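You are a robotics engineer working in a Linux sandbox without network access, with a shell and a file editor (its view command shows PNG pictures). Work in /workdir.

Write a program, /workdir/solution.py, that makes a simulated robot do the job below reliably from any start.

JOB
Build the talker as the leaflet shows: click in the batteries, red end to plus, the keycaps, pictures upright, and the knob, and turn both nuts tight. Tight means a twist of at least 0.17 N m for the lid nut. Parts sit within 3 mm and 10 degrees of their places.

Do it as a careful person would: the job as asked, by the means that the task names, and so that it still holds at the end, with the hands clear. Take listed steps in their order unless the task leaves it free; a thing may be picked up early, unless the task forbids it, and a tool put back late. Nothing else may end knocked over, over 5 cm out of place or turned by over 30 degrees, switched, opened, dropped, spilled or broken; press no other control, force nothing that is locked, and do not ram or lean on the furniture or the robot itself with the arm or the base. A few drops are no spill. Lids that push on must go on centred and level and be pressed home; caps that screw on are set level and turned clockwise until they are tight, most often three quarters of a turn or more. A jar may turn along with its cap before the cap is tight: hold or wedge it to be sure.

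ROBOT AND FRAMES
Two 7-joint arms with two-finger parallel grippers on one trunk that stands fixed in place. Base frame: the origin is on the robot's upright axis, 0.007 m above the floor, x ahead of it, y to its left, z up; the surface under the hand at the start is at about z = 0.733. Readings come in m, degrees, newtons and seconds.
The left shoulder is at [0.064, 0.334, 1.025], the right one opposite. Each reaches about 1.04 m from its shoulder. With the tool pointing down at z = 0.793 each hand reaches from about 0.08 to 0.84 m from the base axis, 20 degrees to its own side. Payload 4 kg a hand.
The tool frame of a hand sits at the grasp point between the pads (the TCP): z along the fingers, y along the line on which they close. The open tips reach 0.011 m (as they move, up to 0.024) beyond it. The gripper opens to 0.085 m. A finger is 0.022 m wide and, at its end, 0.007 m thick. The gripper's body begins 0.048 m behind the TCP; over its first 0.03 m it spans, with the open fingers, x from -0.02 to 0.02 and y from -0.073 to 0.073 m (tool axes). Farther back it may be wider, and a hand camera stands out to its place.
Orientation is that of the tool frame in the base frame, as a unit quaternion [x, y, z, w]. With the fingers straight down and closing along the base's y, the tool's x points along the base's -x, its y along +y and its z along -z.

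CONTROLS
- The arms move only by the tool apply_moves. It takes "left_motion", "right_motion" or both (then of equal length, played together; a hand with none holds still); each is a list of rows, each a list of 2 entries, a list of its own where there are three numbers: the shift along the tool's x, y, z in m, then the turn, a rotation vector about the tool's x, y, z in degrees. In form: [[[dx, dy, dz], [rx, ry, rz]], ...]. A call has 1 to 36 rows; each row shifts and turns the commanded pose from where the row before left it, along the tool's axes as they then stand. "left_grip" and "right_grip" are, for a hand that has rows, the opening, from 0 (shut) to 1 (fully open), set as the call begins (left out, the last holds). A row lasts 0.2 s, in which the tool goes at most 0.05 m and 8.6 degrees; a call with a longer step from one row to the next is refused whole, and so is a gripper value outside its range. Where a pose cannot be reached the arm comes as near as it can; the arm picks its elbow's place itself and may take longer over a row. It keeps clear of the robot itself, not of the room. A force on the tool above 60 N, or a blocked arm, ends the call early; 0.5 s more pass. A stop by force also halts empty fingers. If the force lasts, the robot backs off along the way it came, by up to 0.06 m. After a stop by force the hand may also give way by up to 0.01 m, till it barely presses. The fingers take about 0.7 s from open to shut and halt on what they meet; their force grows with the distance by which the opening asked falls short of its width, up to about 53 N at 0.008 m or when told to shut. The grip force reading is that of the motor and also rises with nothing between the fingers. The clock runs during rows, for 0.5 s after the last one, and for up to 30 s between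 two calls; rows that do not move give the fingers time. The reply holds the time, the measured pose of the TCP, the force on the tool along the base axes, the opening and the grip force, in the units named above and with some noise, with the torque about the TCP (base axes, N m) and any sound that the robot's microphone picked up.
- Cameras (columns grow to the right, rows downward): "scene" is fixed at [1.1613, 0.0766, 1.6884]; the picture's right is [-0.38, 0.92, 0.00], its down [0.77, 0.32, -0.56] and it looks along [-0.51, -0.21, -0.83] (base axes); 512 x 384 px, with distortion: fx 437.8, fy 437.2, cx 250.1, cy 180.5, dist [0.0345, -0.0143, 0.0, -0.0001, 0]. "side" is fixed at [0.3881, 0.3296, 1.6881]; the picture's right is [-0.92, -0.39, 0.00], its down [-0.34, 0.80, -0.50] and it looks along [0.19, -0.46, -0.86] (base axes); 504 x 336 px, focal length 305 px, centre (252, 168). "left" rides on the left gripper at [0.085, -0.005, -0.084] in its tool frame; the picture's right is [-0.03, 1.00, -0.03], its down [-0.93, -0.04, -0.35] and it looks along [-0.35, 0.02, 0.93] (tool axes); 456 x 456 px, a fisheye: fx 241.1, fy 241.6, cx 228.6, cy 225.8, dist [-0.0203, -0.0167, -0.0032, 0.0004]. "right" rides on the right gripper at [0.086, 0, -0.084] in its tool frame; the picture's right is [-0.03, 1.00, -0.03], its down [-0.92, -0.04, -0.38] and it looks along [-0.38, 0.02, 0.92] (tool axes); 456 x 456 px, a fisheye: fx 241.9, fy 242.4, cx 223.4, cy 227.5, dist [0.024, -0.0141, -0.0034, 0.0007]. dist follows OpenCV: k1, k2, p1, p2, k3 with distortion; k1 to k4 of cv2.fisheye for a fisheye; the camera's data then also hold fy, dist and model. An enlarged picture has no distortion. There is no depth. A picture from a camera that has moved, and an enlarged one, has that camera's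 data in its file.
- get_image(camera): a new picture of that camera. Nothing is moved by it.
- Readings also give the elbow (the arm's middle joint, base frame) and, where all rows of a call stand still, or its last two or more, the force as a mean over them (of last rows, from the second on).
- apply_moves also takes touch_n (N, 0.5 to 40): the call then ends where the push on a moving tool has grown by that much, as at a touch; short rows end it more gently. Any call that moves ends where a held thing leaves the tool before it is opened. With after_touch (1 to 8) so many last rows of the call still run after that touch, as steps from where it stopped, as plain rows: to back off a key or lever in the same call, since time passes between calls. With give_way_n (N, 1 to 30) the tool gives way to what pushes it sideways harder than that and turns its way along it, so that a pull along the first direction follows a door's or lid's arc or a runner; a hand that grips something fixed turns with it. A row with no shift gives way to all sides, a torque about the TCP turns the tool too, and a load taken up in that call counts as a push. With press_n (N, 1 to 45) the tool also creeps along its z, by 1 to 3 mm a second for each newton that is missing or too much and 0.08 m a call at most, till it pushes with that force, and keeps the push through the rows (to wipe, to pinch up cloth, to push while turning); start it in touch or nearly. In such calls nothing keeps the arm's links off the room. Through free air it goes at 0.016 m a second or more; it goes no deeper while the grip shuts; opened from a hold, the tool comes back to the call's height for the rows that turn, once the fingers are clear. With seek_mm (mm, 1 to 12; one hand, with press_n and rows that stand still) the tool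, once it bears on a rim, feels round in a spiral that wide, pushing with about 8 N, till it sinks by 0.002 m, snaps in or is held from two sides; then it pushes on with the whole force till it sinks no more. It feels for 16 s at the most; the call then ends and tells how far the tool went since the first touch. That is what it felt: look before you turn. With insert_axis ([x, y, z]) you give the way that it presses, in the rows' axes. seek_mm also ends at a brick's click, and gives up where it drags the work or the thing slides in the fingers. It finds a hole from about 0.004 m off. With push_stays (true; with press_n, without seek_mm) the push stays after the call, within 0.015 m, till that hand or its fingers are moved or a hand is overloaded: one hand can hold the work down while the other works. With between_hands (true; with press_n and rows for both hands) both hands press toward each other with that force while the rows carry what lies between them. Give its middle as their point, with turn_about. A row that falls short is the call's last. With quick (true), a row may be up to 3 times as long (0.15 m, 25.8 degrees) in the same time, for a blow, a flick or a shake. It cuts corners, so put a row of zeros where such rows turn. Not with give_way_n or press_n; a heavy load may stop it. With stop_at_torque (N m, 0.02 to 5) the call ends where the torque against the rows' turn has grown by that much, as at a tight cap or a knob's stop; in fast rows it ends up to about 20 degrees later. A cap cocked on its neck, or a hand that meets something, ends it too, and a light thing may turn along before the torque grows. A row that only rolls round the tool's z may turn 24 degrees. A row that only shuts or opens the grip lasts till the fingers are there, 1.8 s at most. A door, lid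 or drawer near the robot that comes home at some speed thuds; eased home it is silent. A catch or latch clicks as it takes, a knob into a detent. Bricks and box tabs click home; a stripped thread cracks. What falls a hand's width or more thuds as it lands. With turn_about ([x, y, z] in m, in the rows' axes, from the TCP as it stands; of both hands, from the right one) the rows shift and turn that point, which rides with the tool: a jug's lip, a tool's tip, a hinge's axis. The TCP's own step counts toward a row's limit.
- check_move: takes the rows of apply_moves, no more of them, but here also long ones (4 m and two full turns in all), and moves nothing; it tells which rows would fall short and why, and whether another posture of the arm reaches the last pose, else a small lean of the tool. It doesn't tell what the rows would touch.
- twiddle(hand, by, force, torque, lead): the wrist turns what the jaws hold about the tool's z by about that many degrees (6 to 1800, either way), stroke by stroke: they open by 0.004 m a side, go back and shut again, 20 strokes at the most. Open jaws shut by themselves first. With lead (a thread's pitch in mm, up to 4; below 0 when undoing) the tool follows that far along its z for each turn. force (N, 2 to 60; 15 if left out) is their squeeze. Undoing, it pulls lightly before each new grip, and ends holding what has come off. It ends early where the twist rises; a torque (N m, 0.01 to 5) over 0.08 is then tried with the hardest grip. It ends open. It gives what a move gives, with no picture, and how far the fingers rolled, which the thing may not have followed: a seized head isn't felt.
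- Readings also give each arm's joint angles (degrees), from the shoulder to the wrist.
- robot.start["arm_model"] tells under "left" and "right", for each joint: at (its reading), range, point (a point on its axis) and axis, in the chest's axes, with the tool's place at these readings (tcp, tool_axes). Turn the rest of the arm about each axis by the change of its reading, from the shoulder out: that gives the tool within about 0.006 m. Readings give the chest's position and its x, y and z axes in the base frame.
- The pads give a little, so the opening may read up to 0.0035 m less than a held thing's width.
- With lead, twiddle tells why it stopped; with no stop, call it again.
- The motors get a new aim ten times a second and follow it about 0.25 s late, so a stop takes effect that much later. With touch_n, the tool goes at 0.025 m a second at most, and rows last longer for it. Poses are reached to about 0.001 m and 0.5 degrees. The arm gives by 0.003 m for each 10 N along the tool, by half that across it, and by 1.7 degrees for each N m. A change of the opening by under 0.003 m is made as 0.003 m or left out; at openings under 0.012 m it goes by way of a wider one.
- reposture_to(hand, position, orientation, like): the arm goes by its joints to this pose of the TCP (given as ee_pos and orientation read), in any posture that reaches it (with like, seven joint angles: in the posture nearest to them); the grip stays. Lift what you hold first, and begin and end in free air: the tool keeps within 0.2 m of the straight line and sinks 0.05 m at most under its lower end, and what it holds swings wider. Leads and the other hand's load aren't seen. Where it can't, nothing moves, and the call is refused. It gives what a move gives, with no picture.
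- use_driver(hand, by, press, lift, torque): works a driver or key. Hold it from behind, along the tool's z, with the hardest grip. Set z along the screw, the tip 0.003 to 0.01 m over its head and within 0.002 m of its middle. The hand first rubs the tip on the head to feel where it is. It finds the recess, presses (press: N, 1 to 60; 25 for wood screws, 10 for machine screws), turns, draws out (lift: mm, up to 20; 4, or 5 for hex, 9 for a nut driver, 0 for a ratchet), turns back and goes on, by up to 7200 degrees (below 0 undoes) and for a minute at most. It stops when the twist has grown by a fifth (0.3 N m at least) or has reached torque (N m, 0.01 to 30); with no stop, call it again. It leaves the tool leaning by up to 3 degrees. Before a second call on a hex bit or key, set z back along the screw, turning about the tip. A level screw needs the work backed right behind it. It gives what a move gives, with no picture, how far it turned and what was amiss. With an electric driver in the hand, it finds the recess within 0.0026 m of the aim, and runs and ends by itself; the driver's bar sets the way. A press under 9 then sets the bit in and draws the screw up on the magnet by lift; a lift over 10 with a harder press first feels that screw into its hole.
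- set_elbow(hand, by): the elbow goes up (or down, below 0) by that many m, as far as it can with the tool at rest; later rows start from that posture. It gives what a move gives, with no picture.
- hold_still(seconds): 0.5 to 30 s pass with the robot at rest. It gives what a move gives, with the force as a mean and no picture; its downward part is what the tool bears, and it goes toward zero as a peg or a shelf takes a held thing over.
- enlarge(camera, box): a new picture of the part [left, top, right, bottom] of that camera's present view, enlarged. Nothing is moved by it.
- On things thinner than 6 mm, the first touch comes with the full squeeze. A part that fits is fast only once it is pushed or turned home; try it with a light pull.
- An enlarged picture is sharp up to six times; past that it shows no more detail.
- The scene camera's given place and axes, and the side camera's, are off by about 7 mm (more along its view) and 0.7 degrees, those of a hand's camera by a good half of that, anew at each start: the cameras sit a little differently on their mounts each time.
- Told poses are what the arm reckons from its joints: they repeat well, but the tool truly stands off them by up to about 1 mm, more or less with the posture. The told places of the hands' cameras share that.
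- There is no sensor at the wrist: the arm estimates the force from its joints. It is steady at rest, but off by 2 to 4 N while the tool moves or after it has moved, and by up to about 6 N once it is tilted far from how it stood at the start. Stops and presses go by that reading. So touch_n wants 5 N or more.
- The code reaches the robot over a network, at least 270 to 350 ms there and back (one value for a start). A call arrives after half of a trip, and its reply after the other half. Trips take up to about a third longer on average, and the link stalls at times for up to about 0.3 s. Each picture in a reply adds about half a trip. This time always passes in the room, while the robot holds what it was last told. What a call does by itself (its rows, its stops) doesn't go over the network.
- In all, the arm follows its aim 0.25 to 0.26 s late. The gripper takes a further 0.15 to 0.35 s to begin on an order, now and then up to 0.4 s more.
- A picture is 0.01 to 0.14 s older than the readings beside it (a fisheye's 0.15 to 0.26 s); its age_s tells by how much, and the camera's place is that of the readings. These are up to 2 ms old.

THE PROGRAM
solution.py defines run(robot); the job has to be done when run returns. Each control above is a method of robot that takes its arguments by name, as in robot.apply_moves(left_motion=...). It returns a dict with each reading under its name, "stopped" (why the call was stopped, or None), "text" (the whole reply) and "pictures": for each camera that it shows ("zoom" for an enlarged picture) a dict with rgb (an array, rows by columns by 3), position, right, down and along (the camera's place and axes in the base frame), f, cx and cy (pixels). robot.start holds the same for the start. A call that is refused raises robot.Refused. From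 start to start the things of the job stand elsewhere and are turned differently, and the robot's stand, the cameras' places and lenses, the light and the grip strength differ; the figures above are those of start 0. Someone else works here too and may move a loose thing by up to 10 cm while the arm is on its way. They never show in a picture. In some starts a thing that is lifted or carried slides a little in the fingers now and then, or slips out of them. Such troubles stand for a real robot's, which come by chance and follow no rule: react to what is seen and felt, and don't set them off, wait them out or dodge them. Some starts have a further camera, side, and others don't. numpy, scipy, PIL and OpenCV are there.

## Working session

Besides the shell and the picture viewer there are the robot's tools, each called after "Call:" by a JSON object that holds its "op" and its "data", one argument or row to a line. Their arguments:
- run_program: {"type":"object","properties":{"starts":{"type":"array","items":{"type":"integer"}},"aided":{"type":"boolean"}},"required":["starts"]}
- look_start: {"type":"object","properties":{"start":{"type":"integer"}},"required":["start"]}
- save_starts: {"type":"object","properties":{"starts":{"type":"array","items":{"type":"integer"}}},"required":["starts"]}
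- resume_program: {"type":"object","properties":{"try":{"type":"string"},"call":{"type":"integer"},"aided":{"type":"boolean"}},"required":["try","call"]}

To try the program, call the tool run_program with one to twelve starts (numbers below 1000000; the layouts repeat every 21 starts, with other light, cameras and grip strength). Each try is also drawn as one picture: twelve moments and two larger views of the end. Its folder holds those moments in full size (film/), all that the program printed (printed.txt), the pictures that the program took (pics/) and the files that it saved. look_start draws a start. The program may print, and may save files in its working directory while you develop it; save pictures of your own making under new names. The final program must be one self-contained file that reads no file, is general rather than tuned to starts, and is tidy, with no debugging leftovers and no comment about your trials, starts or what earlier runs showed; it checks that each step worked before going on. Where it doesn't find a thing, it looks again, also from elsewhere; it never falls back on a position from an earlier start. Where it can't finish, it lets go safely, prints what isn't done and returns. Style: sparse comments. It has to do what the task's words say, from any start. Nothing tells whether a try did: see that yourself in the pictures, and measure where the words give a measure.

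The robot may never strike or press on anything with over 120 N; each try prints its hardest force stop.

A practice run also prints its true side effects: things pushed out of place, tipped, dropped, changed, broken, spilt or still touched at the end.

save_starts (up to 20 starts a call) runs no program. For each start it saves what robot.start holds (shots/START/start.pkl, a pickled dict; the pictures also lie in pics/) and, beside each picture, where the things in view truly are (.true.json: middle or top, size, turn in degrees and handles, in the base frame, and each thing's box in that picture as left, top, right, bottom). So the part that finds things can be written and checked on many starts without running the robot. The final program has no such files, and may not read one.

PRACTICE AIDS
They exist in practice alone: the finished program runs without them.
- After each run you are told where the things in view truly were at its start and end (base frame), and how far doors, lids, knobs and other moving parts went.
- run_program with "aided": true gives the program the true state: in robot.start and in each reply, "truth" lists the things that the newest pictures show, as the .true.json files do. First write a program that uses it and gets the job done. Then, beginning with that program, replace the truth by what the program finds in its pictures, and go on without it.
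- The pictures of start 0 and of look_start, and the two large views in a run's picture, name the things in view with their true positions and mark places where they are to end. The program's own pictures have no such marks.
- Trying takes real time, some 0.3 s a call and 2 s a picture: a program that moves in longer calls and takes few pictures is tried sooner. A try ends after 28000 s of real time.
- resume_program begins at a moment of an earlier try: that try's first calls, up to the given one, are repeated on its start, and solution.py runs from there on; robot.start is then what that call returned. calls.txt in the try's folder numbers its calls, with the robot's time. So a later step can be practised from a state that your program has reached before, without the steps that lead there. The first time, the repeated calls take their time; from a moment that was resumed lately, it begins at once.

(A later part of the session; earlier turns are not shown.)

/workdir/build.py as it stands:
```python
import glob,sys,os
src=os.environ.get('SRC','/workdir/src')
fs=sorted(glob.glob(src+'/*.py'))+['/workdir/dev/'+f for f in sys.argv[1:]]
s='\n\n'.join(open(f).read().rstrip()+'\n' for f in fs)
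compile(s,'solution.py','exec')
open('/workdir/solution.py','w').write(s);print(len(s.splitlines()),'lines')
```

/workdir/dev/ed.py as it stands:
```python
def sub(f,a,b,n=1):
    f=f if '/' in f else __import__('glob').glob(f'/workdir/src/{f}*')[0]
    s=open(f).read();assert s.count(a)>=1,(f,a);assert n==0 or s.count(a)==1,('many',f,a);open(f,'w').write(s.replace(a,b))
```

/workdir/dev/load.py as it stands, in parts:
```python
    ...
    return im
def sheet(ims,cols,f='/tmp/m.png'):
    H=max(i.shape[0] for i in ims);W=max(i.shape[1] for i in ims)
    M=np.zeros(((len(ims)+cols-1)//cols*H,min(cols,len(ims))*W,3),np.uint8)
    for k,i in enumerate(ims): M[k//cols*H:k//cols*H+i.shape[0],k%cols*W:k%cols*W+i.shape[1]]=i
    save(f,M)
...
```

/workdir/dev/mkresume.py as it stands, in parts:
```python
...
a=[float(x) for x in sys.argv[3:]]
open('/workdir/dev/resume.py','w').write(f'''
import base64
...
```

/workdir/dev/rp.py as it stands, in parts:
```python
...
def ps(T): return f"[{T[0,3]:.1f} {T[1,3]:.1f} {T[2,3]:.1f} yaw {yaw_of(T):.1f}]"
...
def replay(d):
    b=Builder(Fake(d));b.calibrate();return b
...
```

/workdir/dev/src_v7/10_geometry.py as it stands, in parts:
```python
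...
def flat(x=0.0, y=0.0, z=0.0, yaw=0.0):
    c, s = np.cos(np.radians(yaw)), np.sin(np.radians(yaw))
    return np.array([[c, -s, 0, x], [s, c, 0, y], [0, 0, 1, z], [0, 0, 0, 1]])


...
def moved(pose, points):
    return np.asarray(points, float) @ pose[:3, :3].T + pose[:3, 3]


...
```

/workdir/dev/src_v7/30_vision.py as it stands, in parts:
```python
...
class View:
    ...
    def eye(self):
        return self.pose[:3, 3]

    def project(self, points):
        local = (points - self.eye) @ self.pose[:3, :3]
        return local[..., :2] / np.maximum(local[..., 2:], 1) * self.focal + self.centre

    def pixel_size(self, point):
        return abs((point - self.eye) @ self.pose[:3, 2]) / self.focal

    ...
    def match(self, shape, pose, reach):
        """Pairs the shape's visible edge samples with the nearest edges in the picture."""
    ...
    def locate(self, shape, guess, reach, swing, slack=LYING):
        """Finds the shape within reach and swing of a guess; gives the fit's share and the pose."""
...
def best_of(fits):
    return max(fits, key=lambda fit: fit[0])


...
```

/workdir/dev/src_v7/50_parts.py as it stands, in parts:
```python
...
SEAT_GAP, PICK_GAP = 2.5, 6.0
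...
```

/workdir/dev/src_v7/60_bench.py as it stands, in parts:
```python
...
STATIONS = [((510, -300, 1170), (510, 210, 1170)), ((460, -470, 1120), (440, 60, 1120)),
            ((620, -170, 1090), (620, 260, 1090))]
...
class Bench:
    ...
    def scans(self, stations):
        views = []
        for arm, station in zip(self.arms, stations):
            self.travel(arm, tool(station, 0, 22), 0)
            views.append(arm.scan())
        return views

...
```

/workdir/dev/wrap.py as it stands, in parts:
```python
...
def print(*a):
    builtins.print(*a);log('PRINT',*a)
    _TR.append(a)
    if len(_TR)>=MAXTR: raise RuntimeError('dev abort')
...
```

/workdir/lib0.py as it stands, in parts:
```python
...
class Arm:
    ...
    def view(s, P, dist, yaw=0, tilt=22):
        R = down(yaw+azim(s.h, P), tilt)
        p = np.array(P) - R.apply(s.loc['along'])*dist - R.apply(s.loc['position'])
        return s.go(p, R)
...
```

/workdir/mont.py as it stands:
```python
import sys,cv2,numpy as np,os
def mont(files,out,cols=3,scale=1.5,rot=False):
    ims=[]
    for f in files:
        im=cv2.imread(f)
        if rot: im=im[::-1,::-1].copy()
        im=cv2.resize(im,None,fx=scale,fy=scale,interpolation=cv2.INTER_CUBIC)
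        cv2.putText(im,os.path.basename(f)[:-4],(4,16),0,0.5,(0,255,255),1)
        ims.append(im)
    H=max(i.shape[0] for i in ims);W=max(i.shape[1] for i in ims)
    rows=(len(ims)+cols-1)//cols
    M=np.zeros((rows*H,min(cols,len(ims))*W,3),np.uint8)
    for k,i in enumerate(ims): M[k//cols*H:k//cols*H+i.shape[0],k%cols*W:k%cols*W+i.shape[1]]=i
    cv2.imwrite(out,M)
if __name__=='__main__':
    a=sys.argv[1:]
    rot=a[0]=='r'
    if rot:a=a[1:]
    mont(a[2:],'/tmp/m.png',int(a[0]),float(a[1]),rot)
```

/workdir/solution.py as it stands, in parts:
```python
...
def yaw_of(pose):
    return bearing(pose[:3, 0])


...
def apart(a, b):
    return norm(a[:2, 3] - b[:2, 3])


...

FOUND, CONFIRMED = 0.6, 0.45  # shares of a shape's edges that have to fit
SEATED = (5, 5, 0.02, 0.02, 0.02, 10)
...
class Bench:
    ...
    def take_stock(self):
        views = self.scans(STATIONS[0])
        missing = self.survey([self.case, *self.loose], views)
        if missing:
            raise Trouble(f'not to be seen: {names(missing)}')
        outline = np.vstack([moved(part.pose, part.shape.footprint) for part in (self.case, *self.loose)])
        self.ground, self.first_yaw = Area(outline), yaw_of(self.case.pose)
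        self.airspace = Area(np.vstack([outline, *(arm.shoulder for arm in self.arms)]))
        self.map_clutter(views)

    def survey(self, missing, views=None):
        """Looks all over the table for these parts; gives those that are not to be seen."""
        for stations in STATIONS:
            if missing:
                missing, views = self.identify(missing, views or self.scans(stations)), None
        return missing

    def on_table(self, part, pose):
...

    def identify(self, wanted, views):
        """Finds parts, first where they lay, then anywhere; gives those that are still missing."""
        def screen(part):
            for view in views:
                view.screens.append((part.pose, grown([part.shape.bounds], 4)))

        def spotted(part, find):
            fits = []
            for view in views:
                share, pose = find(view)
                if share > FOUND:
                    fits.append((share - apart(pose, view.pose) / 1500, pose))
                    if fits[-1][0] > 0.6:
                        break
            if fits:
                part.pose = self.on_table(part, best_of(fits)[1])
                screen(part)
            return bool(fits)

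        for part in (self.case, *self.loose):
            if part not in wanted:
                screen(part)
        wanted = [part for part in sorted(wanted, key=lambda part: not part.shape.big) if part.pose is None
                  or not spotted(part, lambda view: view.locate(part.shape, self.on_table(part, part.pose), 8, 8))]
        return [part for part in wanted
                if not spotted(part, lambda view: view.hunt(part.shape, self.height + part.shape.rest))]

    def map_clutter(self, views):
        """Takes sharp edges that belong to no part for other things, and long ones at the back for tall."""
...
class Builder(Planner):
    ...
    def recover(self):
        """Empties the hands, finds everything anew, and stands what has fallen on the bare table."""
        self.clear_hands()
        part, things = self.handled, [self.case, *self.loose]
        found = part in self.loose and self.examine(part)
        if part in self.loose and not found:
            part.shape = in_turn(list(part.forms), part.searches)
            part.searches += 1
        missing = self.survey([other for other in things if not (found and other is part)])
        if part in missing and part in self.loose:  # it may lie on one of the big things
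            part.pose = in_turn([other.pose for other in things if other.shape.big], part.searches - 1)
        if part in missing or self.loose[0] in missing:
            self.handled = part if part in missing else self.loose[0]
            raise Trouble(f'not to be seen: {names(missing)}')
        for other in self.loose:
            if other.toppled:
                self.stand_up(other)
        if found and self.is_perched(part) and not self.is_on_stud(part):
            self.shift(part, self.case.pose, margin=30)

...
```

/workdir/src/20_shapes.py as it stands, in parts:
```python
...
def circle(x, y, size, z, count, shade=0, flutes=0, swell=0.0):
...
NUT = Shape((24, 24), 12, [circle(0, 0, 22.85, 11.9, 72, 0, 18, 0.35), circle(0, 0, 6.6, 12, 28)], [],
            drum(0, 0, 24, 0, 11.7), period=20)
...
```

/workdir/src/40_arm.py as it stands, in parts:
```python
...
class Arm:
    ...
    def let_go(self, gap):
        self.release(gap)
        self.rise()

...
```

```bash
cd /workdir; cat > dev/x31.py <<'E'
import sys;sys.path.insert(0,'/workdir/dev')
from rp import *
import rp
V=[];_s=Arm.scan
def sc(self):
    v=_s(self);V.append(v);return v
Arm.scan=sc
b=replay('runs/093_start129')
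for st in STATIONS+STATIONS[:2]:
    try: b.scans(st)
    except AssertionError: break
tiles=[];print(b.height,len(V))
for v in V:
    for g in (flat(575.5,281,b.height),flat(622.4,-410.9,b.height)):
        u=v.project(moved(g,(0,0,8))).astype(int)
        if (u>45).all() and (u<v.size-45).all():
            F=[v.locate(NUT,g@flat(yaw=y),6,10) for y in (0,7,14)];q,T=best_of(F)
            fo,_,_,vis=v.match(NUT,T,2);r=lambda e:(norm(e[:,:2],axis=1)>6).sum()
            print(v.eye.round(),[round(f[0],2) for f in F],ps(T),'grain',round(v.grain,2),'px',round(v.pixel_size(T[:3,3]),2),'rim',r(fo),r(vis),'hole',len(fo)-r(fo),len(vis)-r(vis))
            t=cv2.resize(v.rgb[u[1]-40:u[1]+40,u[0]-40:u[0]+40],None,fx=4,fy=4,interpolation=cv2.INTER_CUBIC)
            for p in (v.project(moved(T,vis[::2,:3]))-u+40.5)*4: cv2.circle(t,p.astype(int),1,(255,0,255),-1)
            cv2.putText(t,f'{q:.2f}',(4,18),0,.6,(255,255,0),1);tiles.append(t)
tiles+=[0*tiles[0]]*(-len(tiles)%4)
cv2.imwrite('/tmp/m.png',np.vstack([np.hstack(tiles[i:i+4]) for i in range(0,len(tiles),4)])[...,::-1])
E
timeout 500 python3 dev/x31.py | grep -v hunt
```

```text
731.0465723245958 10
[ 553. -296. 1268.] [np.float64(0.7), np.float64(0.71), np.float64(0.68)] [622.3 -411.0 731.1 yaw 12.2] grain 0.78 px 0.69 rim 65 72 hole 28 28
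[ 552.  208. 1286.] [np.float64(0.51), np.float64(0.49), np.float64(0.53)] [575.3 280.9 731.1 yaw 13.9] grain 0.92 px 0.73 rim 49 72 hole 28 28
[ 503. -467. 1218.] [np.float64(0.7), np.float64(0.71), np.float64(0.69)] [622.9 -411.1 731.0 yaw 12.6] grain 0.76 px 0.61 rim 59 72 hole 28 28
[ 483.   59. 1236.] [np.float64(0.59), np.float64(0.58), np.float64(0.59)] [575.9 281.7 731.1 yaw -3.9] grain 0.97 px 0.65 rim 45 72 hole 28 28
[ 483.   59. 1236.] [np.float64(0.68), np.float64(0.7), np.float64(0.7)] [621.8 -410.2 731.1 yaw 12.6] grain 0.97 px 0.69 rim 64 72 hole 28 28
[ 663. -166. 1189.] [0.0, 0.0, 0.0] [617.5 -405.4 731.0 yaw 10.0] grain 0.77 px 0.61 rim 17 72 hole 3 28
[ 662.  259. 1206.] [np.float64(0.19), np.float64(0.29), np.float64(0.31)] [577.7 281.1 731.0 yaw 12.8] grain 0.96 px 0.62 rim 33 72 hole 3 28
[ 552. -296. 1268.] [np.float64(0.7), np.float64(0.69), np.float64(0.72)] [622.6 -411.0 731.1 yaw 12.3] grain 0.8 px 0.69 rim 62 72 hole 28 28
[ 554.  208. 1286.] [np.float64(0.52), np.float64(0.53), np.float64(0.53)] [575.2 280.7 731.1 yaw 12.9] grain 0.97 px 0.73 rim 47 72 hole 18 28
[ 504. -466. 1218.] [np.float64(0.71), np.float64(0.72), np.float64(0.71)] [623.1 -410.9 731.0 yaw 11.7] grain 0.78 px 0.61 rim 59 72 hole 27 28
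[ 483.   59. 1236.] [np.float64(0.62), np.float64(0.57), np.float64(0.6)] [575.7 281.9 731.1 yaw -7.0] grain 0.9 px 0.65 rim 56 72 hole 28 28
[ 483.   59. 1236.] [np.float64(0.69), np.float64(0.7), np.float64(0.69)] [621.9 -410.3 731.1 yaw 12.4] grain 0.9 px 0.69 rim 63 72 hole 28 28
```

View /tmp/m.png

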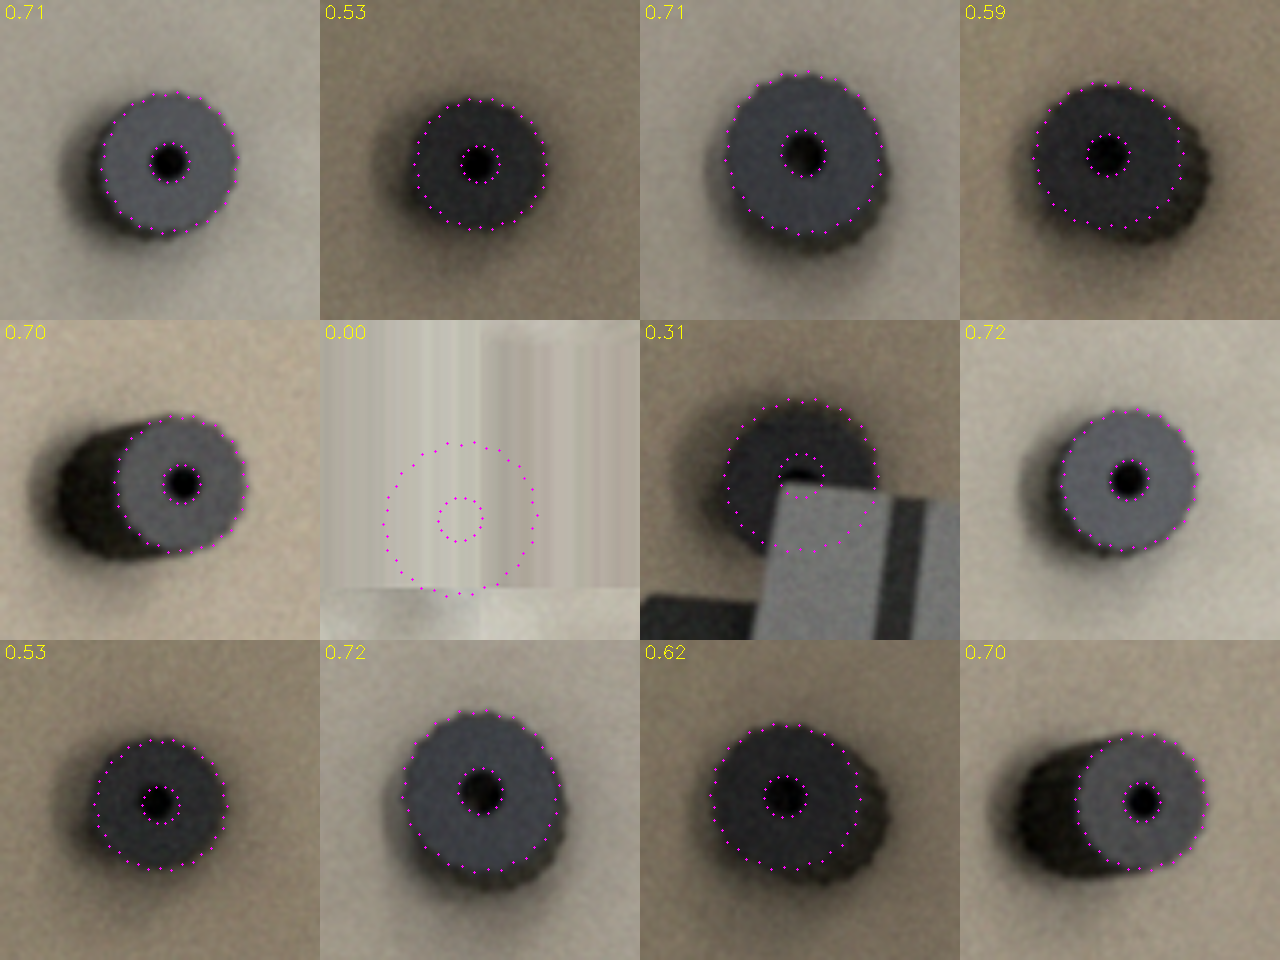

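```bash
cd /workdir/dev; python3 - <<'E'
from ed import sub
sub('60',"""        views = self.scans(STATIONS[0])
        missing = self.survey([self.case, *self.loose], views)
        if missing:
""","""        missing, views = self.survey([self.case, *self.loose])
        missing = self.identify(missing, views, FAINT, witnesses=2) if missing else []
        if missing:
""")
sub('60',"self.map_clutter(views)","self.map_clutter(views[:2])")
sub('60','''    def survey(self, missing, views=None):
        """Looks all over the table for these parts; gives those that are not to be seen."""
        for stations in STATIONS:
            if missing:
                missing, views = self.identify(missing, views or self.scans(stations)), None
        return missing
''','''    def survey(self, missing):
        """Looks all over the table for these parts; gives those that are not to be seen, and the views."""
        views = []
        for stations in STATIONS:
            if missing:
                views += self.scans(stations)
                missing = self.identify(missing, views[-2:], FOUND, witnesses=1)
        return missing, views
''')
sub('60','''    def identify(self, wanted, views):
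        """Finds parts, first where they lay, then anywhere; gives those that are still missing."""
''','''    def identify(self, wanted, views, least_share, witnesses):
        """Finds parts that so many views agree on, first where they lay, then anywhere; gives the others."""
''')
sub('60',"""                if share > FOUND:
                    fits.append((share - apart(pose, view.pose) / 1500, pose))
                    if fits[-1][0] > 0.6:
                        break
            if fits:
""","""                if share > least_share:
                    fits.append((share - apart(pose, view.pose) / 1500, pose))
                    if fits[-1][0] > FOUND and witnesses == 1:
                        break
            fits = [fit for fit in fits if sum(agree(part, fit[1], pose) for _, pose in fits) >= witnesses]
            if fits:
""")
sub('60',"""        def spotted(part, find):
""","""        def agree(part, a, b):
            return apart(a, b) < 4 and (part.shape.round or abs(yaw_of(inv(a) @ b)) < 10)

        def spotted(part, find):
""")
sub('30',"FOUND, CONFIRMED = 0.6, 0.45 ","FOUND, CONFIRMED, FAINT = 0.6, 0.45, 0.4 ")
sub('80',"missing = self.survey([other","missing, _ = self.survey([other")
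E
cd ..; python3 build.py; awk 'length>118' solution.py
(timeout 500 python3 dev/rp.py runs/093_start129 2>&1 | grep -i "nut\|knob\|Trouble\|Error" | tail -12) & (timeout 500 python3 dev/rp.py runs/093_start124 2>&1 | grep -v hunt > /tmp/r124.txt) ; wait; cat /tmp/r124.txt | tr '\n' ';'
echo; grep -h "fit[0-9]* NUT q=" runs/0[78]*/log.txt | sed 's/.*q=\([0-9.]*\).*/\1/' | sort -n | awk '{a[NR]=$1}END{print NR; for(i=1;i<=25;i++) printf "%s ",a[i]; print "median",a[int(NR/2)]}'
```

```text
1816 lines
  hunt NUT L 0.56 [575.9 282.1 731.0 yaw 74.5] 0.40
  hunt NUT R 0.27 [924.3 -57.1 731.1 yaw 83.3] 0.08
  hunt NUT L 0.36 [1149.3 -186.6 731.1 yaw -86.6] -0.08
  hunt NUT R 0.33 [932.8 -35.5 731.1 yaw 7.7] 0.02
  hunt NUT L 0.48 [575.1 280.5 731.1 yaw -8.0] 0.43
  hunt NUT R 0.31 [375.9 -239.2 731.1 yaw -1.5] 0.14
  hunt NUT L 0.56 [575.9 282.1 731.0 yaw 74.5] 0.40
  hunt NUT R 0.27 [924.3 -57.1 731.1 yaw 83.3] 0.08
  hunt NUT L 0.36 [1149.3 -186.6 731.1 yaw -86.6] -0.08
nut [622.4 -410.9 731.0 yaw -87.2]
nut [575.1 280.5 731.0 yaw -8.0]
knob [849.9 -151.8 731.0 yaw -76.8]
Traceback (most recent call last):;  File "/workdir/dev/rp.py", line 39, in <module>;    b=replay(sys.argv[1]);b.take_stock();                          ~~~~~~~~~~~~^^;  File "/workdir/solution.py", line 1209, in take_stock;    missing, views = self.survey([self.case, *self.loose]);                     ~~~~~~~~~~~^^^^^^^^^^^^^^^^^^^^^^^^^^;  File "/workdir/solution.py", line 1223, in survey;    views += self.scans(stations);             ~~~~~~~~~~^^^^^^^^^^;  File "/workdir/solution.py", line 1205, in scans;    views.append(arm.scan());                 ~~~~~~~~^^;  File "/workdir/solution.py", line 990, in scan;    whole = self.robot.get_image(camera=self.side)['pictures'][self.side];            ~~~~~~~~~~~~~~~~~~~~^^^^^^^^^^^^^^^^^^;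  File "/workdir/dev/rp.py", line 25, in get_image;    def get_image(s,camera): assert camera in s.files[s.i],s.files[s.i];return dict(pictures={camera:s.nxt()});                                    ^^^^^^^^^^^^^^^^^^^^^^;AssertionError: runs/093_start124/pics/069_zoom.png;
138
0.00 0.58 0.59 0.59 0.60 0.60 0.61 0.62 0.62 0.62 0.62 0.63 0.63 0.63 0.63 0.63 0.63 0.63 0.63 0.63 0.63 0.63 0.63 0.63 0.63 median 0.73
```

```bash
cd /workdir; timeout 280 python3 dev/rp.py runs/093_start124 2>&1 | grep "hunt\|Error" > /tmp/new.txt; SRC=/workdir/dev/src_v7 python3 build.py; timeout 280 python3 dev/rp.py runs/093_start124 2>&1 | grep "hunt\|Error" > /tmp/old.txt; python3 build.py; diff /tmp/old.txt /tmp/new.txt && echo identical; cat /tmp/new.txt | cut -c1-70
```

```text
1802 lines
1816 lines
identical
  hunt CASE R 0.58 [759.5 -12.3 741.0 yaw 179.5] 0.34
  hunt CASE L 0.61 [752.9 -17.1 739.7 yaw 179.0] 0.41
  hunt BOARD R 0.87 [852.9 -303.9 746.4 yaw -78.1] 0.67
  hunt LID R 0.20 [480.5 77.3 746.9 yaw -86.0] -0.06
  hunt LID L 0.74 [739.3 261.9 747.7 yaw -176.9] 0.60
  hunt CELL R 0.70 [603.4 44.2 754.3 yaw 77.0] 0.46
  hunt CELL L 0.00 [620.8 -308.0 754.6 yaw -145.3] -0.35
  hunt CELL R 0.50 [548.3 10.0 754.2 yaw 156.3] 0.29
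  hunt CELL L 0.00 [620.8 -308.0 754.6 yaw -145.3] -0.35
  hunt SPEAKER R 0.42 [710.5 -204.8 747.7 yaw -180.0] 0.29
  hunt SPEAKER L 0.93 [539.8 467.1 747.5 yaw -176.5] 0.76
  hunt more R 0.79 [631.6 -321.4 746.9 yaw -144.8] 0.73
  hunt drink R 0.77 [596.1 -75.4 747.6 yaw 112.1] 0.62
  hunt eat R 0.80 [689.3 -400.0 747.9 yaw 14.3] 0.69
  hunt yes R 0.67 [562.2 -284.2 747.4 yaw 88.0] 0.65
  hunt no R 0.23 [577.5 -405.4 747.5 yaw -19.3] 0.16
  hunt no L 0.55 [549.5 330.0 747.7 yaw 102.8] 0.47
  hunt help R 0.73 [576.3 -409.0 748.0 yaw 155.9] 0.66
  hunt NUT R 0.78 [719.3 -200.0 747.4 yaw 89.7] 0.65
  hunt NUT R 0.65 [554.7 -36.4 747.6 yaw 6.9] 0.47
  hunt NUT L 0.37 [556.0 -35.6 747.6 yaw -94.3] 0.20
  hunt KNOB R 0.23 [414.4 -239.6 747.5 yaw 81.5] 0.13
  hunt KNOB L 0.77 [574.1 281.8 747.8 yaw -14.1] 0.72
AssertionError: runs/093_start124/pics/069_zoom.png
```

```bash
cd /workdir; cat > dev/rel2.py <<'E'
def run(robot):
    a=Arm(robot,'right');g=a.grip
    def grip(w):
        g(w);print('asked',round(w,1),'got',a.width,a.squeeze,'z',round(a.pose[2,3],1))
    a.grip=grip
    a.let_go(SEAT_GAP);print('risen',a.width,a.squeeze)
E
python3 build.py rel2.py
```

```text
1824 lines
```

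Call:
{"op": "resume_program", "data": {
  "try": "093_start124",
  "call": 76
}}

```text
start 124: the program ran to its end; ended at 200 s after 4 calls; force stops 0; side effects: none; picture: runs/096_start124/film.png
truly, at the start (base frame, m): talker case middle [0.756, -0.019, 0.769], turned 178.0 degrees; speaker middle [0.543, 0.468, 0.758], turned 156.0 degrees; switch board middle [0.853, -0.304, 0.757], turned -78.0 degrees; talker lid middle [0.741, 0.262, 0.766], turned -177.0 degrees; battery middle [0.549, 0.012, 0.754], turned 156.0 degrees; battery middle [0.605, 0.046, 0.754], turned 77.0 degrees; more keycap middle [0.632, -0.321, 0.755], turned -145.0 degrees; drink keycap middle [0.597, -0.074, 0.755], turned 112.0 degrees; eat keycap middle [0.69, -0.4, 0.755], turned 14.0 degrees; yes keycap middle [0.562, -0.284, 0.755], turned 88.0 degrees; no keycap middle [0.552, 0.331, 0.755], turned 102.0 degrees; help keycap middle [0.576, -0.409, 0.755], turned 156.0 degrees; lid nut middle [0.556, -0.035, 0.753], turned 147.0 degrees; lid nut middle [0.72, -0.199, 0.753], turned -11.0 degrees; volume knob middle [0.575, 0.283, 0.756], turned -135.0 degrees; battery rest middle [0.639, -0.206, 0.751], turned 114.0 degrees
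truly, at the end (base frame, m): talker case middle [0.756, -0.019, 0.769], turned 178.0 degrees; speaker middle [0.543, 0.468, 0.758], turned 156.0 degrees; switch board middle [0.853, -0.304, 0.757], turned -78.0 degrees; talker lid middle [0.741, 0.262, 0.766], turned -177.0 degrees; battery middle [0.782, -0.078, 0.764], turned 178.0 degrees; battery middle [0.726, -0.076, 0.764], turned 178.0 degrees; more keycap middle [0.632, -0.321, 0.755], turned -145.0 degrees; drink keycap middle [0.597, -0.074, 0.755], turned 112.0 degrees; eat keycap middle [0.69, -0.4, 0.755], turned 14.0 degrees; yes keycap middle [0.562, -0.284, 0.755], turned 88.0 degrees; no keycap middle [0.552, 0.331, 0.755], turned 102.0 degrees; help keycap middle [0.576, -0.409, 0.755], turned 156.0 degrees; lid nut middle [0.556, -0.035, 0.753], turned 147.0 degrees; lid nut middle [0.72, -0.199, 0.753], turned -11.0 degrees; volume knob middle [0.575, 0.283, 0.756], turned -135.0 degrees; battery rest middle [0.639, -0.206, 0.751], turned 114.0 degrees
asked 18.9 got 21.6 17.9 z 781.8
asked 23.9 got 24.0 0.0 z 782.1
risen 24.0 0.1
```

```bash
cd /workdir; python3 build.py; rm -rf dev/src_v8; cp -r src dev/src_v8; tail -15 solution.py
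```

```text
1816 lines
            self.persist(self.fit_next, self.recover)


def run(robot):
    builder = Builder(robot)
    try:
        builder.build()
        print('The talker is built.')
    except Trouble as trouble:
        print(f'Giving up: {trouble}. Not fitted: {names(builder.loose)}.')
        with contextlib.suppress(*builder.troubles):
            builder.clear_hands()
    for arm in builder.arms:
        with contextlib.suppress(*builder.troubles):
            builder.park(arm)
```

Call:
{"op": "run_program", "data": {
  "starts": [130,131,132,133,134,135,145]
}}

```text
start 130: the program ran to its end; ended at 1396 s after 527 calls; force stops 0; side effects: none; picture: runs/097_start130/film.png
truly, at the start (base frame, m): talker case middle [0.722, -0.085, 0.767], turned -84.0 degrees; speaker middle [0.57, 0.204, 0.756], turned 50.0 degrees; switch board middle [0.877, -0.355, 0.755], turned 61.0 degrees; talker lid middle [0.765, 0.241, 0.765], turned -106.0 degrees; battery middle [0.562, -0.031, 0.753], turned -90.0 degrees; battery middle [0.856, -0.213, 0.753], turned 120.0 degrees; more keycap middle [0.707, -0.26, 0.754], turned -177.0 degrees; drink keycap middle [0.773, -0.233, 0.754], turned 155.0 degrees; eat keycap middle [0.801, 0.433, 0.754], turned 25.0 degrees; yes keycap middle [0.703, -0.346, 0.754], turned -38.0 degrees; no keycap middle [0.588, -0.37, 0.754], turned -16.0 degrees; help keycap middle [0.742, -0.439, 0.754], turned 107.0 degrees; lid nut middle [0.596, 0.111, 0.752], turned -8.0 degrees; lid nut middle [0.727, -0.54, 0.752], turned -105.0 degrees; volume knob middle [0.554, 0.292, 0.754], turned -71.0 degrees; battery rest middle [0.605, -0.273, 0.75], turned -80.0 degrees
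truly, at the end (base frame, m): talker case middle [0.659, -0.028, 0.767], turned -73.0 degrees; speaker middle [0.692, 0.065, 0.762], turned 30.0 degrees; switch board middle [0.631, -0.037, 0.767], turned -73.0 degrees; talker lid middle [0.659, -0.028, 0.778], turned -73.0 degrees; battery middle [0.707, 0.015, 0.763], turned -73.0 degrees; battery middle [0.723, -0.039, 0.763], turned -72.0 degrees; more keycap middle [0.638, 0.022, 0.778], turned -73.0 degrees; drink keycap middle [0.655, -0.029, 0.778], turned -73.0 degrees; eat keycap middle [0.671, -0.081, 0.778], turned -73.0 degrees; yes keycap middle [0.591, 0.007, 0.778], turned -73.0 degrees; no keycap middle [0.607, -0.044, 0.778], turned -73.0 degrees; help keycap middle [0.623, -0.096, 0.778], turned -73.0 degrees; lid nut middle [0.62, 0.058, 0.785], turned -55.0 degrees; lid nut middle [0.676, -0.121, 0.785], turned -149.0 degrees; volume knob middle [0.738, -0.087, 0.788], turned -163.0 degrees; battery rest middle [0.605, -0.273, 0.75], turned -80.0 degrees
The talker is built.

start 131: the program ran to its end; ended at 1433 s after 606 calls; force stops 0; side effects: none; picture: runs/097_start131/film.png
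truly, at the start (base frame, m): talker case middle [0.706, 0.018, 0.758], turned -80.0 degrees; speaker middle [0.601, -0.303, 0.747], turned 125.0 degrees; switch board middle [0.811, -0.37, 0.746], turned -47.0 degrees; talker lid middle [0.768, 0.263, 0.755], turned 19.0 degrees; battery middle [0.491, -0.064, 0.743], turned -100.0 degrees; battery middle [0.784, -0.166, 0.743], turned 35.0 degrees; more keycap middle [0.514, -0.353, 0.744], turned 147.0 degrees; drink keycap middle [0.583, 0.378, 0.744], turned 155.0 degrees; eat keycap middle [0.517, -0.43, 0.744], turned 8.0 degrees; yes keycap middle [0.544, -0.022, 0.744], turned -109.0 degrees; no keycap middle [0.631, 0.525, 0.744], turned 58.0 degrees; help keycap middle [0.554, 0.188, 0.744], turned -29.0 degrees; lid nut middle [0.637, -0.2, 0.742], turned 97.0 degrees; lid nut middle [0.571, 0.079, 0.742], turned -82.0 degrees; volume knob middle [0.5, -0.269, 0.745], turned -75.0 degrees; battery rest middle [0.558, -0.169, 0.74], turned -105.0 degrees
truly, at the end (base frame, m): talker case middle [0.683, -0.012, 0.758], turned -93.0 degrees; speaker middle [0.744, 0.065, 0.753], turned -140.0 degrees; switch board middle [0.653, -0.011, 0.758], turned -92.0 degrees; talker lid middle [0.683, -0.011, 0.769], turned -93.0 degrees; battery middle [0.742, 0.013, 0.753], turned -92.0 degrees; battery middle [0.74, -0.043, 0.753], turned -92.0 degrees; more keycap middle [0.68, 0.042, 0.769], turned -92.0 degrees; drink keycap middle [0.678, -0.011, 0.769], turned -92.0 degrees; eat keycap middle [0.676, -0.065, 0.769], turned -92.0 degrees; yes keycap middle [0.63, 0.044, 0.768], turned -91.0 degrees; no keycap middle [0.628, -0.01, 0.768], turned -93.0 degrees; help keycap middle [0.626, -0.064,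 0.768], turned -92.0 degrees; lid nut middle [0.667, -0.105, 0.775], turned -2.0 degrees; lid nut middle [0.675, 0.083, 0.775], turned -131.0 degrees; volume knob middle [0.738, -0.094, 0.779], turned -63.0 degrees; battery rest middle [0.558, -0.169, 0.74], turned -105.0 degrees
Trying again: the battery slipped out of the fingers
The talker is built.

start 132: the program ran to its end; ended at 1667 s after 689 calls; force stops 0; side effects: none; picture: runs/097_start132/film.png
truly, at the start (base frame, m): talker case middle [0.679, -0.132, 0.76], turned -93.0 degrees; speaker middle [0.848, -0.114, 0.749], turned -20.0 degrees; switch board middle [0.635, -0.443, 0.748], turned -90.0 degrees; talker lid middle [0.814, 0.109, 0.757], turned 155.0 degrees; battery middle [0.451, -0.374, 0.745], turned 172.0 degrees; battery middle [0.537, -0.025, 0.745], turned 10.0 degrees; more keycap middle [0.783, -0.305, 0.746], turned -2.0 degrees; drink keycap middle [0.503, -0.574, 0.746], turned 138.0 degrees; eat keycap middle [0.582, 0.068, 0.746], turned -148.0 degrees; yes keycap middle [0.712, 0.343, 0.746], turned -50.0 degrees; no keycap middle [0.639, -0.576, 0.746], turned 142.0 degrees; help keycap middle [0.597, 0.242, 0.746], turned 76.0 degrees; lid nut middle [0.777, -0.422, 0.744], turned 25.0 degrees; lid nut middle [0.455, -0.297, 0.744], turned -155.0 degrees; volume knob middle [0.515, -0.385, 0.747], turned 175.0 degrees; battery rest middle [0.529, -0.261, 0.742], turned -60.0 degrees
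truly, at the end (base frame, m): talker case middle [0.679, -0.135, 0.76], turned -95.0 degrees; speaker middle [0.743, -0.061, 0.755], turned 31.0 degrees; switch board middle [0.649, -0.132, 0.76], turned -95.0 degrees; talker lid middle [0.679, -0.135, 0.77], turned -95.0 degrees; battery middle [0.734, -0.169, 0.755], turned -94.0 degrees; battery middle [0.739, -0.113, 0.755], turned -95.0 degrees; more keycap middle [0.679, -0.081, 0.77], turned -95.0 degrees; drink keycap middle [0.674, -0.135, 0.77], turned -95.0 degrees; eat keycap middle [0.669, -0.188, 0.77], turned -95.0 degrees; yes keycap middle [0.629, -0.076, 0.77], turned -96.0 degrees; no keycap middle [0.624, -0.13, 0.77], turned -95.0 degrees; help keycap middle [0.619, -0.184, 0.77], turned -95.0 degrees; lid nut middle [0.675, -0.041, 0.777], turned 120.0 degrees; lid nut middle [0.659, -0.228, 0.777], turned -157.0 degrees; volume knob middle [0.73, -0.22, 0.78], turned 174.0 degrees; battery rest middle [0.529, -0.261, 0.742], turned -60.0 degrees
Trying again: the fingers met something above the board
Trying again: the board slipped out of the fingers
Trying again: the yes keycap slipped out of the fingers
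Trying again: the lid slipped out of the fingers
The talker is built.

start 133: the program ran to its end; ended at 1489 s after 581 calls; force stops 0; side effects: none; picture: runs/097_start133/film.png
truly, at the start (base frame, m): 
truly, at the end (base frame, m): 
Trying again: the fingers missed the lid
The talker is built.

start 134: the program ran to its end; ended at 1312 s after 476 calls; force stops 0; side effects: none; picture: runs/097_start134/film.png
truly, at the start (base frame, m): talker case middle [0.731, -0.014, 0.754], turned -101.0 degrees; speaker middle [0.53, 0.362, 0.743], turned -46.0 degrees; switch board middle [0.928, -0.314, 0.742], turned 20.0 degrees; talker lid middle [0.741, 0.238, 0.752], turned -21.0 degrees; battery middle [0.666, -0.299, 0.74], turned -96.0 degrees; battery middle [0.537, -0.004, 0.74], turned -63.0 degrees; more keycap middle [0.593, 0.11, 0.741], turned 85.0 degrees; drink keycap middle [0.585, 0.433, 0.741], turned -168.0 degrees; eat keycap middle [0.735, -0.349, 0.741], turned -33.0 degrees; yes keycap middle [0.592, -0.473, 0.741], turned 3.0 degrees; no keycap middle [0.683, -0.172, 0.741], turned 98.0 degrees; help keycap middle [0.725, -0.257, 0.741], turned 133.0 degrees; lid nut middle [0.531, 0.204, 0.739], turned -23.0 degrees; lid nut middle [0.6, -0.34, 0.739], turned -9.0 degrees; volume knob middle [0.582, -0.409, 0.741], turned -69.0 degrees; battery rest middle [0.577, -0.239, 0.736], turned -40.0 degrees
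truly, at the end (base frame, m): talker case middle [0.687, -0.015, 0.754], turned -113.0 degrees; speaker middle [0.772, 0.034, 0.749], turned 167.0 degrees; switch board middle [0.66, -0.004, 0.754], turned -113.0 degrees; talker lid middle [0.687, -0.016, 0.765], turned -113.0 degrees; battery middle [0.729, -0.065, 0.75], turned -114.0 degrees; battery middle [0.751, -0.014, 0.75], turned -113.0 degrees; more keycap middle [0.704, 0.036, 0.765], turned -113.0 degrees; drink keycap middle [0.683, -0.013, 0.765], turned -114.0 degrees; eat keycap middle [0.661, -0.063, 0.765], turned -113.0 degrees; yes keycap middle [0.658, 0.056, 0.765], turned -113.0 degrees; no keycap middle [0.637, 0.006, 0.765], turned -114.0 degrees; help keycap middle [0.616, -0.043, 0.765], turned -113.0 degrees; lid nut middle [0.714, 0.076, 0.771], turned -97.0 degrees; lid nut middle [0.639, -0.097, 0.771], turned 86.0 degrees; volume knob middle [0.709, -0.112, 0.775], turned -54.0 degrees; battery rest middle [0.577, -0.239, 0.736], turned -40.0 degrees
The talker is built.

start 135: the program ran to its end; ended at 1487 s after 573 calls; force stops 0; side effects: none; picture: runs/097_start135/film.png
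truly, at the start (base frame, m): talker case middle [0.698, 0.161, 0.768], turned -94.0 degrees; speaker middle [0.526, 0.577, 0.757], turned 114.0 degrees; switch board middle [0.881, -0.101, 0.756], turned -80.0 degrees; talker lid middle [0.644, 0.411, 0.766], turned -179.0 degrees; battery middle [0.566, 0.036, 0.754], turned -33.0 degrees; battery middle [0.711, -0.114, 0.754], turned 176.0 degrees; more keycap middle [0.592, -0.141, 0.755], turned -2.0 degrees; drink keycap middle [0.478, 0.506, 0.755], turned -78.0 degrees; eat keycap middle [0.676, 0.006, 0.755], turned -67.0 degrees; yes keycap middle [0.706, -0.295, 0.755], turned 97.0 degrees; no keycap middle [0.597, 0.604, 0.755], turned -133.0 degrees; help keycap middle [0.524, 0.205, 0.755], turned 108.0 degrees; lid nut middle [0.633, -0.235, 0.753], turned 141.0 degrees; lid nut middle [0.51, 0.32, 0.753], turned 139.0 degrees; volume knob middle [0.774, -0.065, 0.755], turned -158.0 degrees; battery rest middle [0.613, -0.043, 0.751], turned -77.0 degrees
truly, at the end (base frame, m): talker case middle [0.698, 0.161, 0.768], turned -94.0 degrees; speaker middle [0.761, 0.235, 0.763], turned 16.0 degrees; switch board middle [0.668, 0.163, 0.768], turned -94.0 degrees; talker lid middle [0.699, 0.161, 0.779], turned -94.0 degrees; battery middle [0.758, 0.184, 0.764], turned -95.0 degrees; battery middle [0.754, 0.128, 0.764], turned -94.0 degrees; more keycap middle [0.697, 0.215, 0.779], turned -93.0 degrees; drink keycap middle [0.693, 0.161, 0.779], turned -94.0 degrees; eat keycap middle [0.689, 0.108, 0.779], turned -94.0 degrees; yes keycap middle [0.647, 0.219, 0.779], turned -94.0 degrees; no keycap middle [0.643, 0.165, 0.779], turned -94.0 degrees; help keycap middle [0.64, 0.111, 0.779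], turned -94.0 degrees; lid nut middle [0.692, 0.255, 0.786], turned 105.0 degrees; lid nut middle [0.68, 0.068, 0.786], turned 64.0 degrees; volume knob middle [0.751, 0.077, 0.789], turned -154.0 degrees; battery rest middle [0.613, -0.043, 0.751], turned -77.0 degrees
The talker is built.

start 145: the program ran to its end; ended at 1435 s after 568 calls; force stops 0; side effects: none; picture: runs/097_start145/film.png
truly, at the start (base frame, m): talker case middle [0.756, -0.019, 0.769], turned 178.0 degrees; speaker middle [0.543, 0.468, 0.758], turned 156.0 degrees; switch board middle [0.853, -0.304, 0.757], turned -78.0 degrees; talker lid middle [0.741, 0.262, 0.766], turned -177.0 degrees; battery middle [0.549, 0.012, 0.754], turned 156.0 degrees; battery middle [0.605, 0.047, 0.754], turned 77.0 degrees; more keycap middle [0.632, -0.321, 0.755], turned -145.0 degrees; drink keycap middle [0.597, -0.074, 0.755], turned 112.0 degrees; eat keycap middle [0.69, -0.4, 0.755], turned 14.0 degrees; yes keycap middle [0.562, -0.284, 0.755], turned 88.0 degrees; no keycap middle [0.552, 0.331, 0.755], turned 102.0 degrees; help keycap middle [0.576, -0.409, 0.755], turned 156.0 degrees; lid nut middle [0.556, -0.034, 0.753], turned 147.0 degrees; lid nut middle [0.72, -0.199, 0.753], turned -11.0 degrees; volume knob middle [0.575, 0.283, 0.756], turned -135.0 degrees; battery rest middle [0.639, -0.206, 0.751], turned 114.0 degrees
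truly, at the end (base frame, m): talker case middle [0.655, 0.126, 0.769], turned -157.0 degrees; speaker middle [0.751, 0.103, 0.764], turned 24.0 degrees; switch board middle [0.644, 0.153, 0.769], turned -157.0 degrees; talker lid middle [0.655, 0.126, 0.78], turned -157.0 degrees; battery middle [0.703, 0.083, 0.764], turned -157.0 degrees; battery middle [0.651, 0.061, 0.764], turned -157.0 degrees; more keycap middle [0.703, 0.151, 0.779], turned -157.0 degrees; drink keycap middle [0.653, 0.13, 0.779], turned -158.0 degrees; eat keycap middle [0.603, 0.11, 0.779], turned -158.0 degrees; yes keycap middle [0.684, 0.197, 0.779], turned -156.0 degrees; no keycap middle [0.634, 0.176, 0.779], turned -157.0 degrees; help keycap middle [0.584, 0.156, 0.779], turned -157.0 degrees; lid nut middle [0.737, 0.174, 0.786], turned -155.0 degrees; lid nut middle [0.564, 0.1, 0.786], turned 5.0 degrees; volume knob middle [0.605, 0.041, 0.79], turned -158.0 degrees; battery rest middle [0.639, -0.206, 0.751], turned 114.0 degrees
Trying again: the help keycap is not where it was expected
The talker is built.
```

```bash
cd /workdir; python3 - <<'E'
import glob,json,numpy as np,cv2
rows=[]
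for s in (132,133):
    F=sorted([f for f in glob.glob(f'runs/097_start{s}/pics/*.png') if '/000_' not in f],key=lambda s:int(s.split('/')[-1].split('_')[0]))
    W=[i for i,f in enumerate(F) if 'zoom' not in f]
    i=[b for a,b in zip(W,W[1:]) if b-a>14][0]
    print(s,[f.split('/')[-1] for f in F[i-5:i]])
    T=[]
    for f in F[i-4:i]:
        t=cv2.resize(cv2.imread(f),(320,320));cv2.putText(t,f'{s} '+f.split('/')[-1][:3],(4,16),0,.5,(0,255,255),1);T.append(t)
    rows.append(np.hstack(T))
rows.append(cv2.imread('runs/097_start133/film.png')[200:])
cv2.imwrite('/tmp/m.png',np.vstack(rows))
E
```

```text
132 ['123_zoom.png', '128_zoom.png', '133_zoom.png', '136_zoom.png', '138_zoom.png']
133 ['273_zoom.png', '279_zoom.png', '282_zoom.png', '290_zoom.png', '292_zoom.png']
```

View /tmp/m.png

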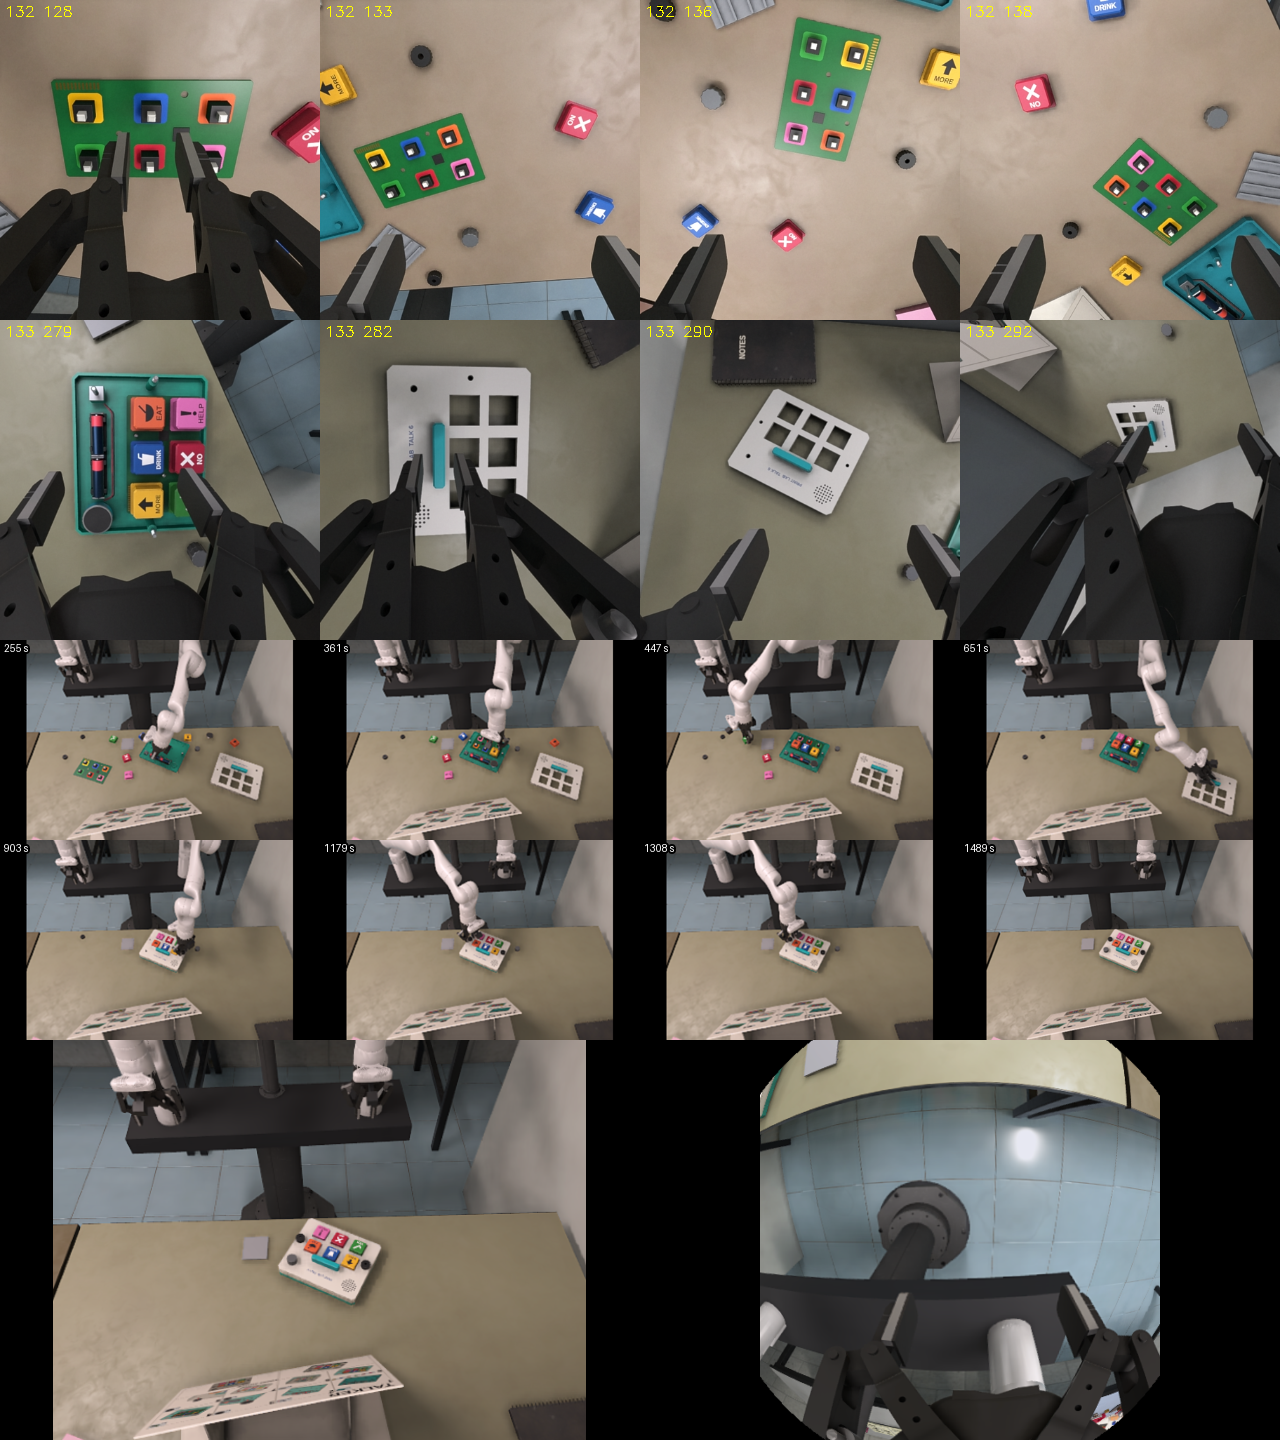

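```bash
cd /workdir; python3 - <<'E'
import glob,json,numpy as np
for f in sorted(glob.glob('runs/097_start133/pics/2[89]*.json')+glob.glob('runs/097_start133/pics/30[0-2]*.json'))[:8]:
    j=json.load(open(f));print(f[-13:],np.round(j['position'],3),np.round(j['along'],2),np.round(j['down'],2),round(j['f']))
E
awk '$2>500 && $2<610' runs/097_start133/calls.txt | head -40 | tr '\n' ';'; python3 mont.py 2 1.3 runs/097_start133/pics/290_zoom.png runs/097_start133/pics/292_zoom.png
```

```text
282_zoom.json [0.837 0.53  0.942] [ 0.03 -0.08 -1.  ] [-0.47 -0.88  0.06] 200
290_zoom.json [0.788 0.457 1.099] [ 0.14 -0.07 -0.99] [-0.99  0.02 -0.14] 254
292_zoom.json [0.646 0.378 1.076] [ 0.16  0.41 -0.9 ] [0.47 0.77 0.43] 159
96_right.json [ 0.555 -0.295  1.271] [-0.05  0.07 -1.  ] [-1.    0.05  0.05] 254
297_zoom.json [ 0.555 -0.295  1.271] [-0.05  0.07 -1.  ] [-1.    0.05  0.05] 452
298_zoom.json [ 0.555 -0.295  1.271] [-0.05  0.07 -1.  ] [-1.    0.05  0.05] 653
299_zoom.json [ 0.555 -0.295  1.271] [-0.05  0.07 -1.  ] [-1.    0.05  0.05] 653
300_zoom.json [ 0.555 -0.295  1.271] [-0.05  0.07 -1.  ] [-1.    0.05  0.05] 452
220 501.9 s apply_moves;221 502.2 s enlarge;222 505.2 s apply_moves;223 506.9 s apply_moves;224 508.0 s apply_moves;225 511.1 s apply_moves;226 511.4 s enlarge;227 514.3 s apply_moves;228 515.5 s apply_moves;229 517.0 s apply_moves;230 521.5 s apply_moves;231 526.1 s apply_moves;232 526.5 s enlarge;233 529.4 s apply_moves;234 531.5 s apply_moves;235 532.7 s apply_moves;236 536.4 s apply_moves;237 536.8 s enlarge;238 538.3 s enlarge;239 541.4 s apply_moves;240 543.6 s apply_moves;241 545.1 s apply_moves;242 546.5 s apply_moves;243 550.3 s apply_moves;244 550.6 s enlarge;245 557.1 s apply_moves;246 557.4 s enlarge;247 560.5 s apply_moves;248 561.9 s apply_moves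;249 563.6 s apply_moves;250 565.0 s apply_moves;251 569.9 s apply_moves;252 573.0 s reposture_to;253 578.3 s apply_moves;254 578.6 s enlarge;255 583.2 s apply_moves;256 583.6 s enlarge;
```

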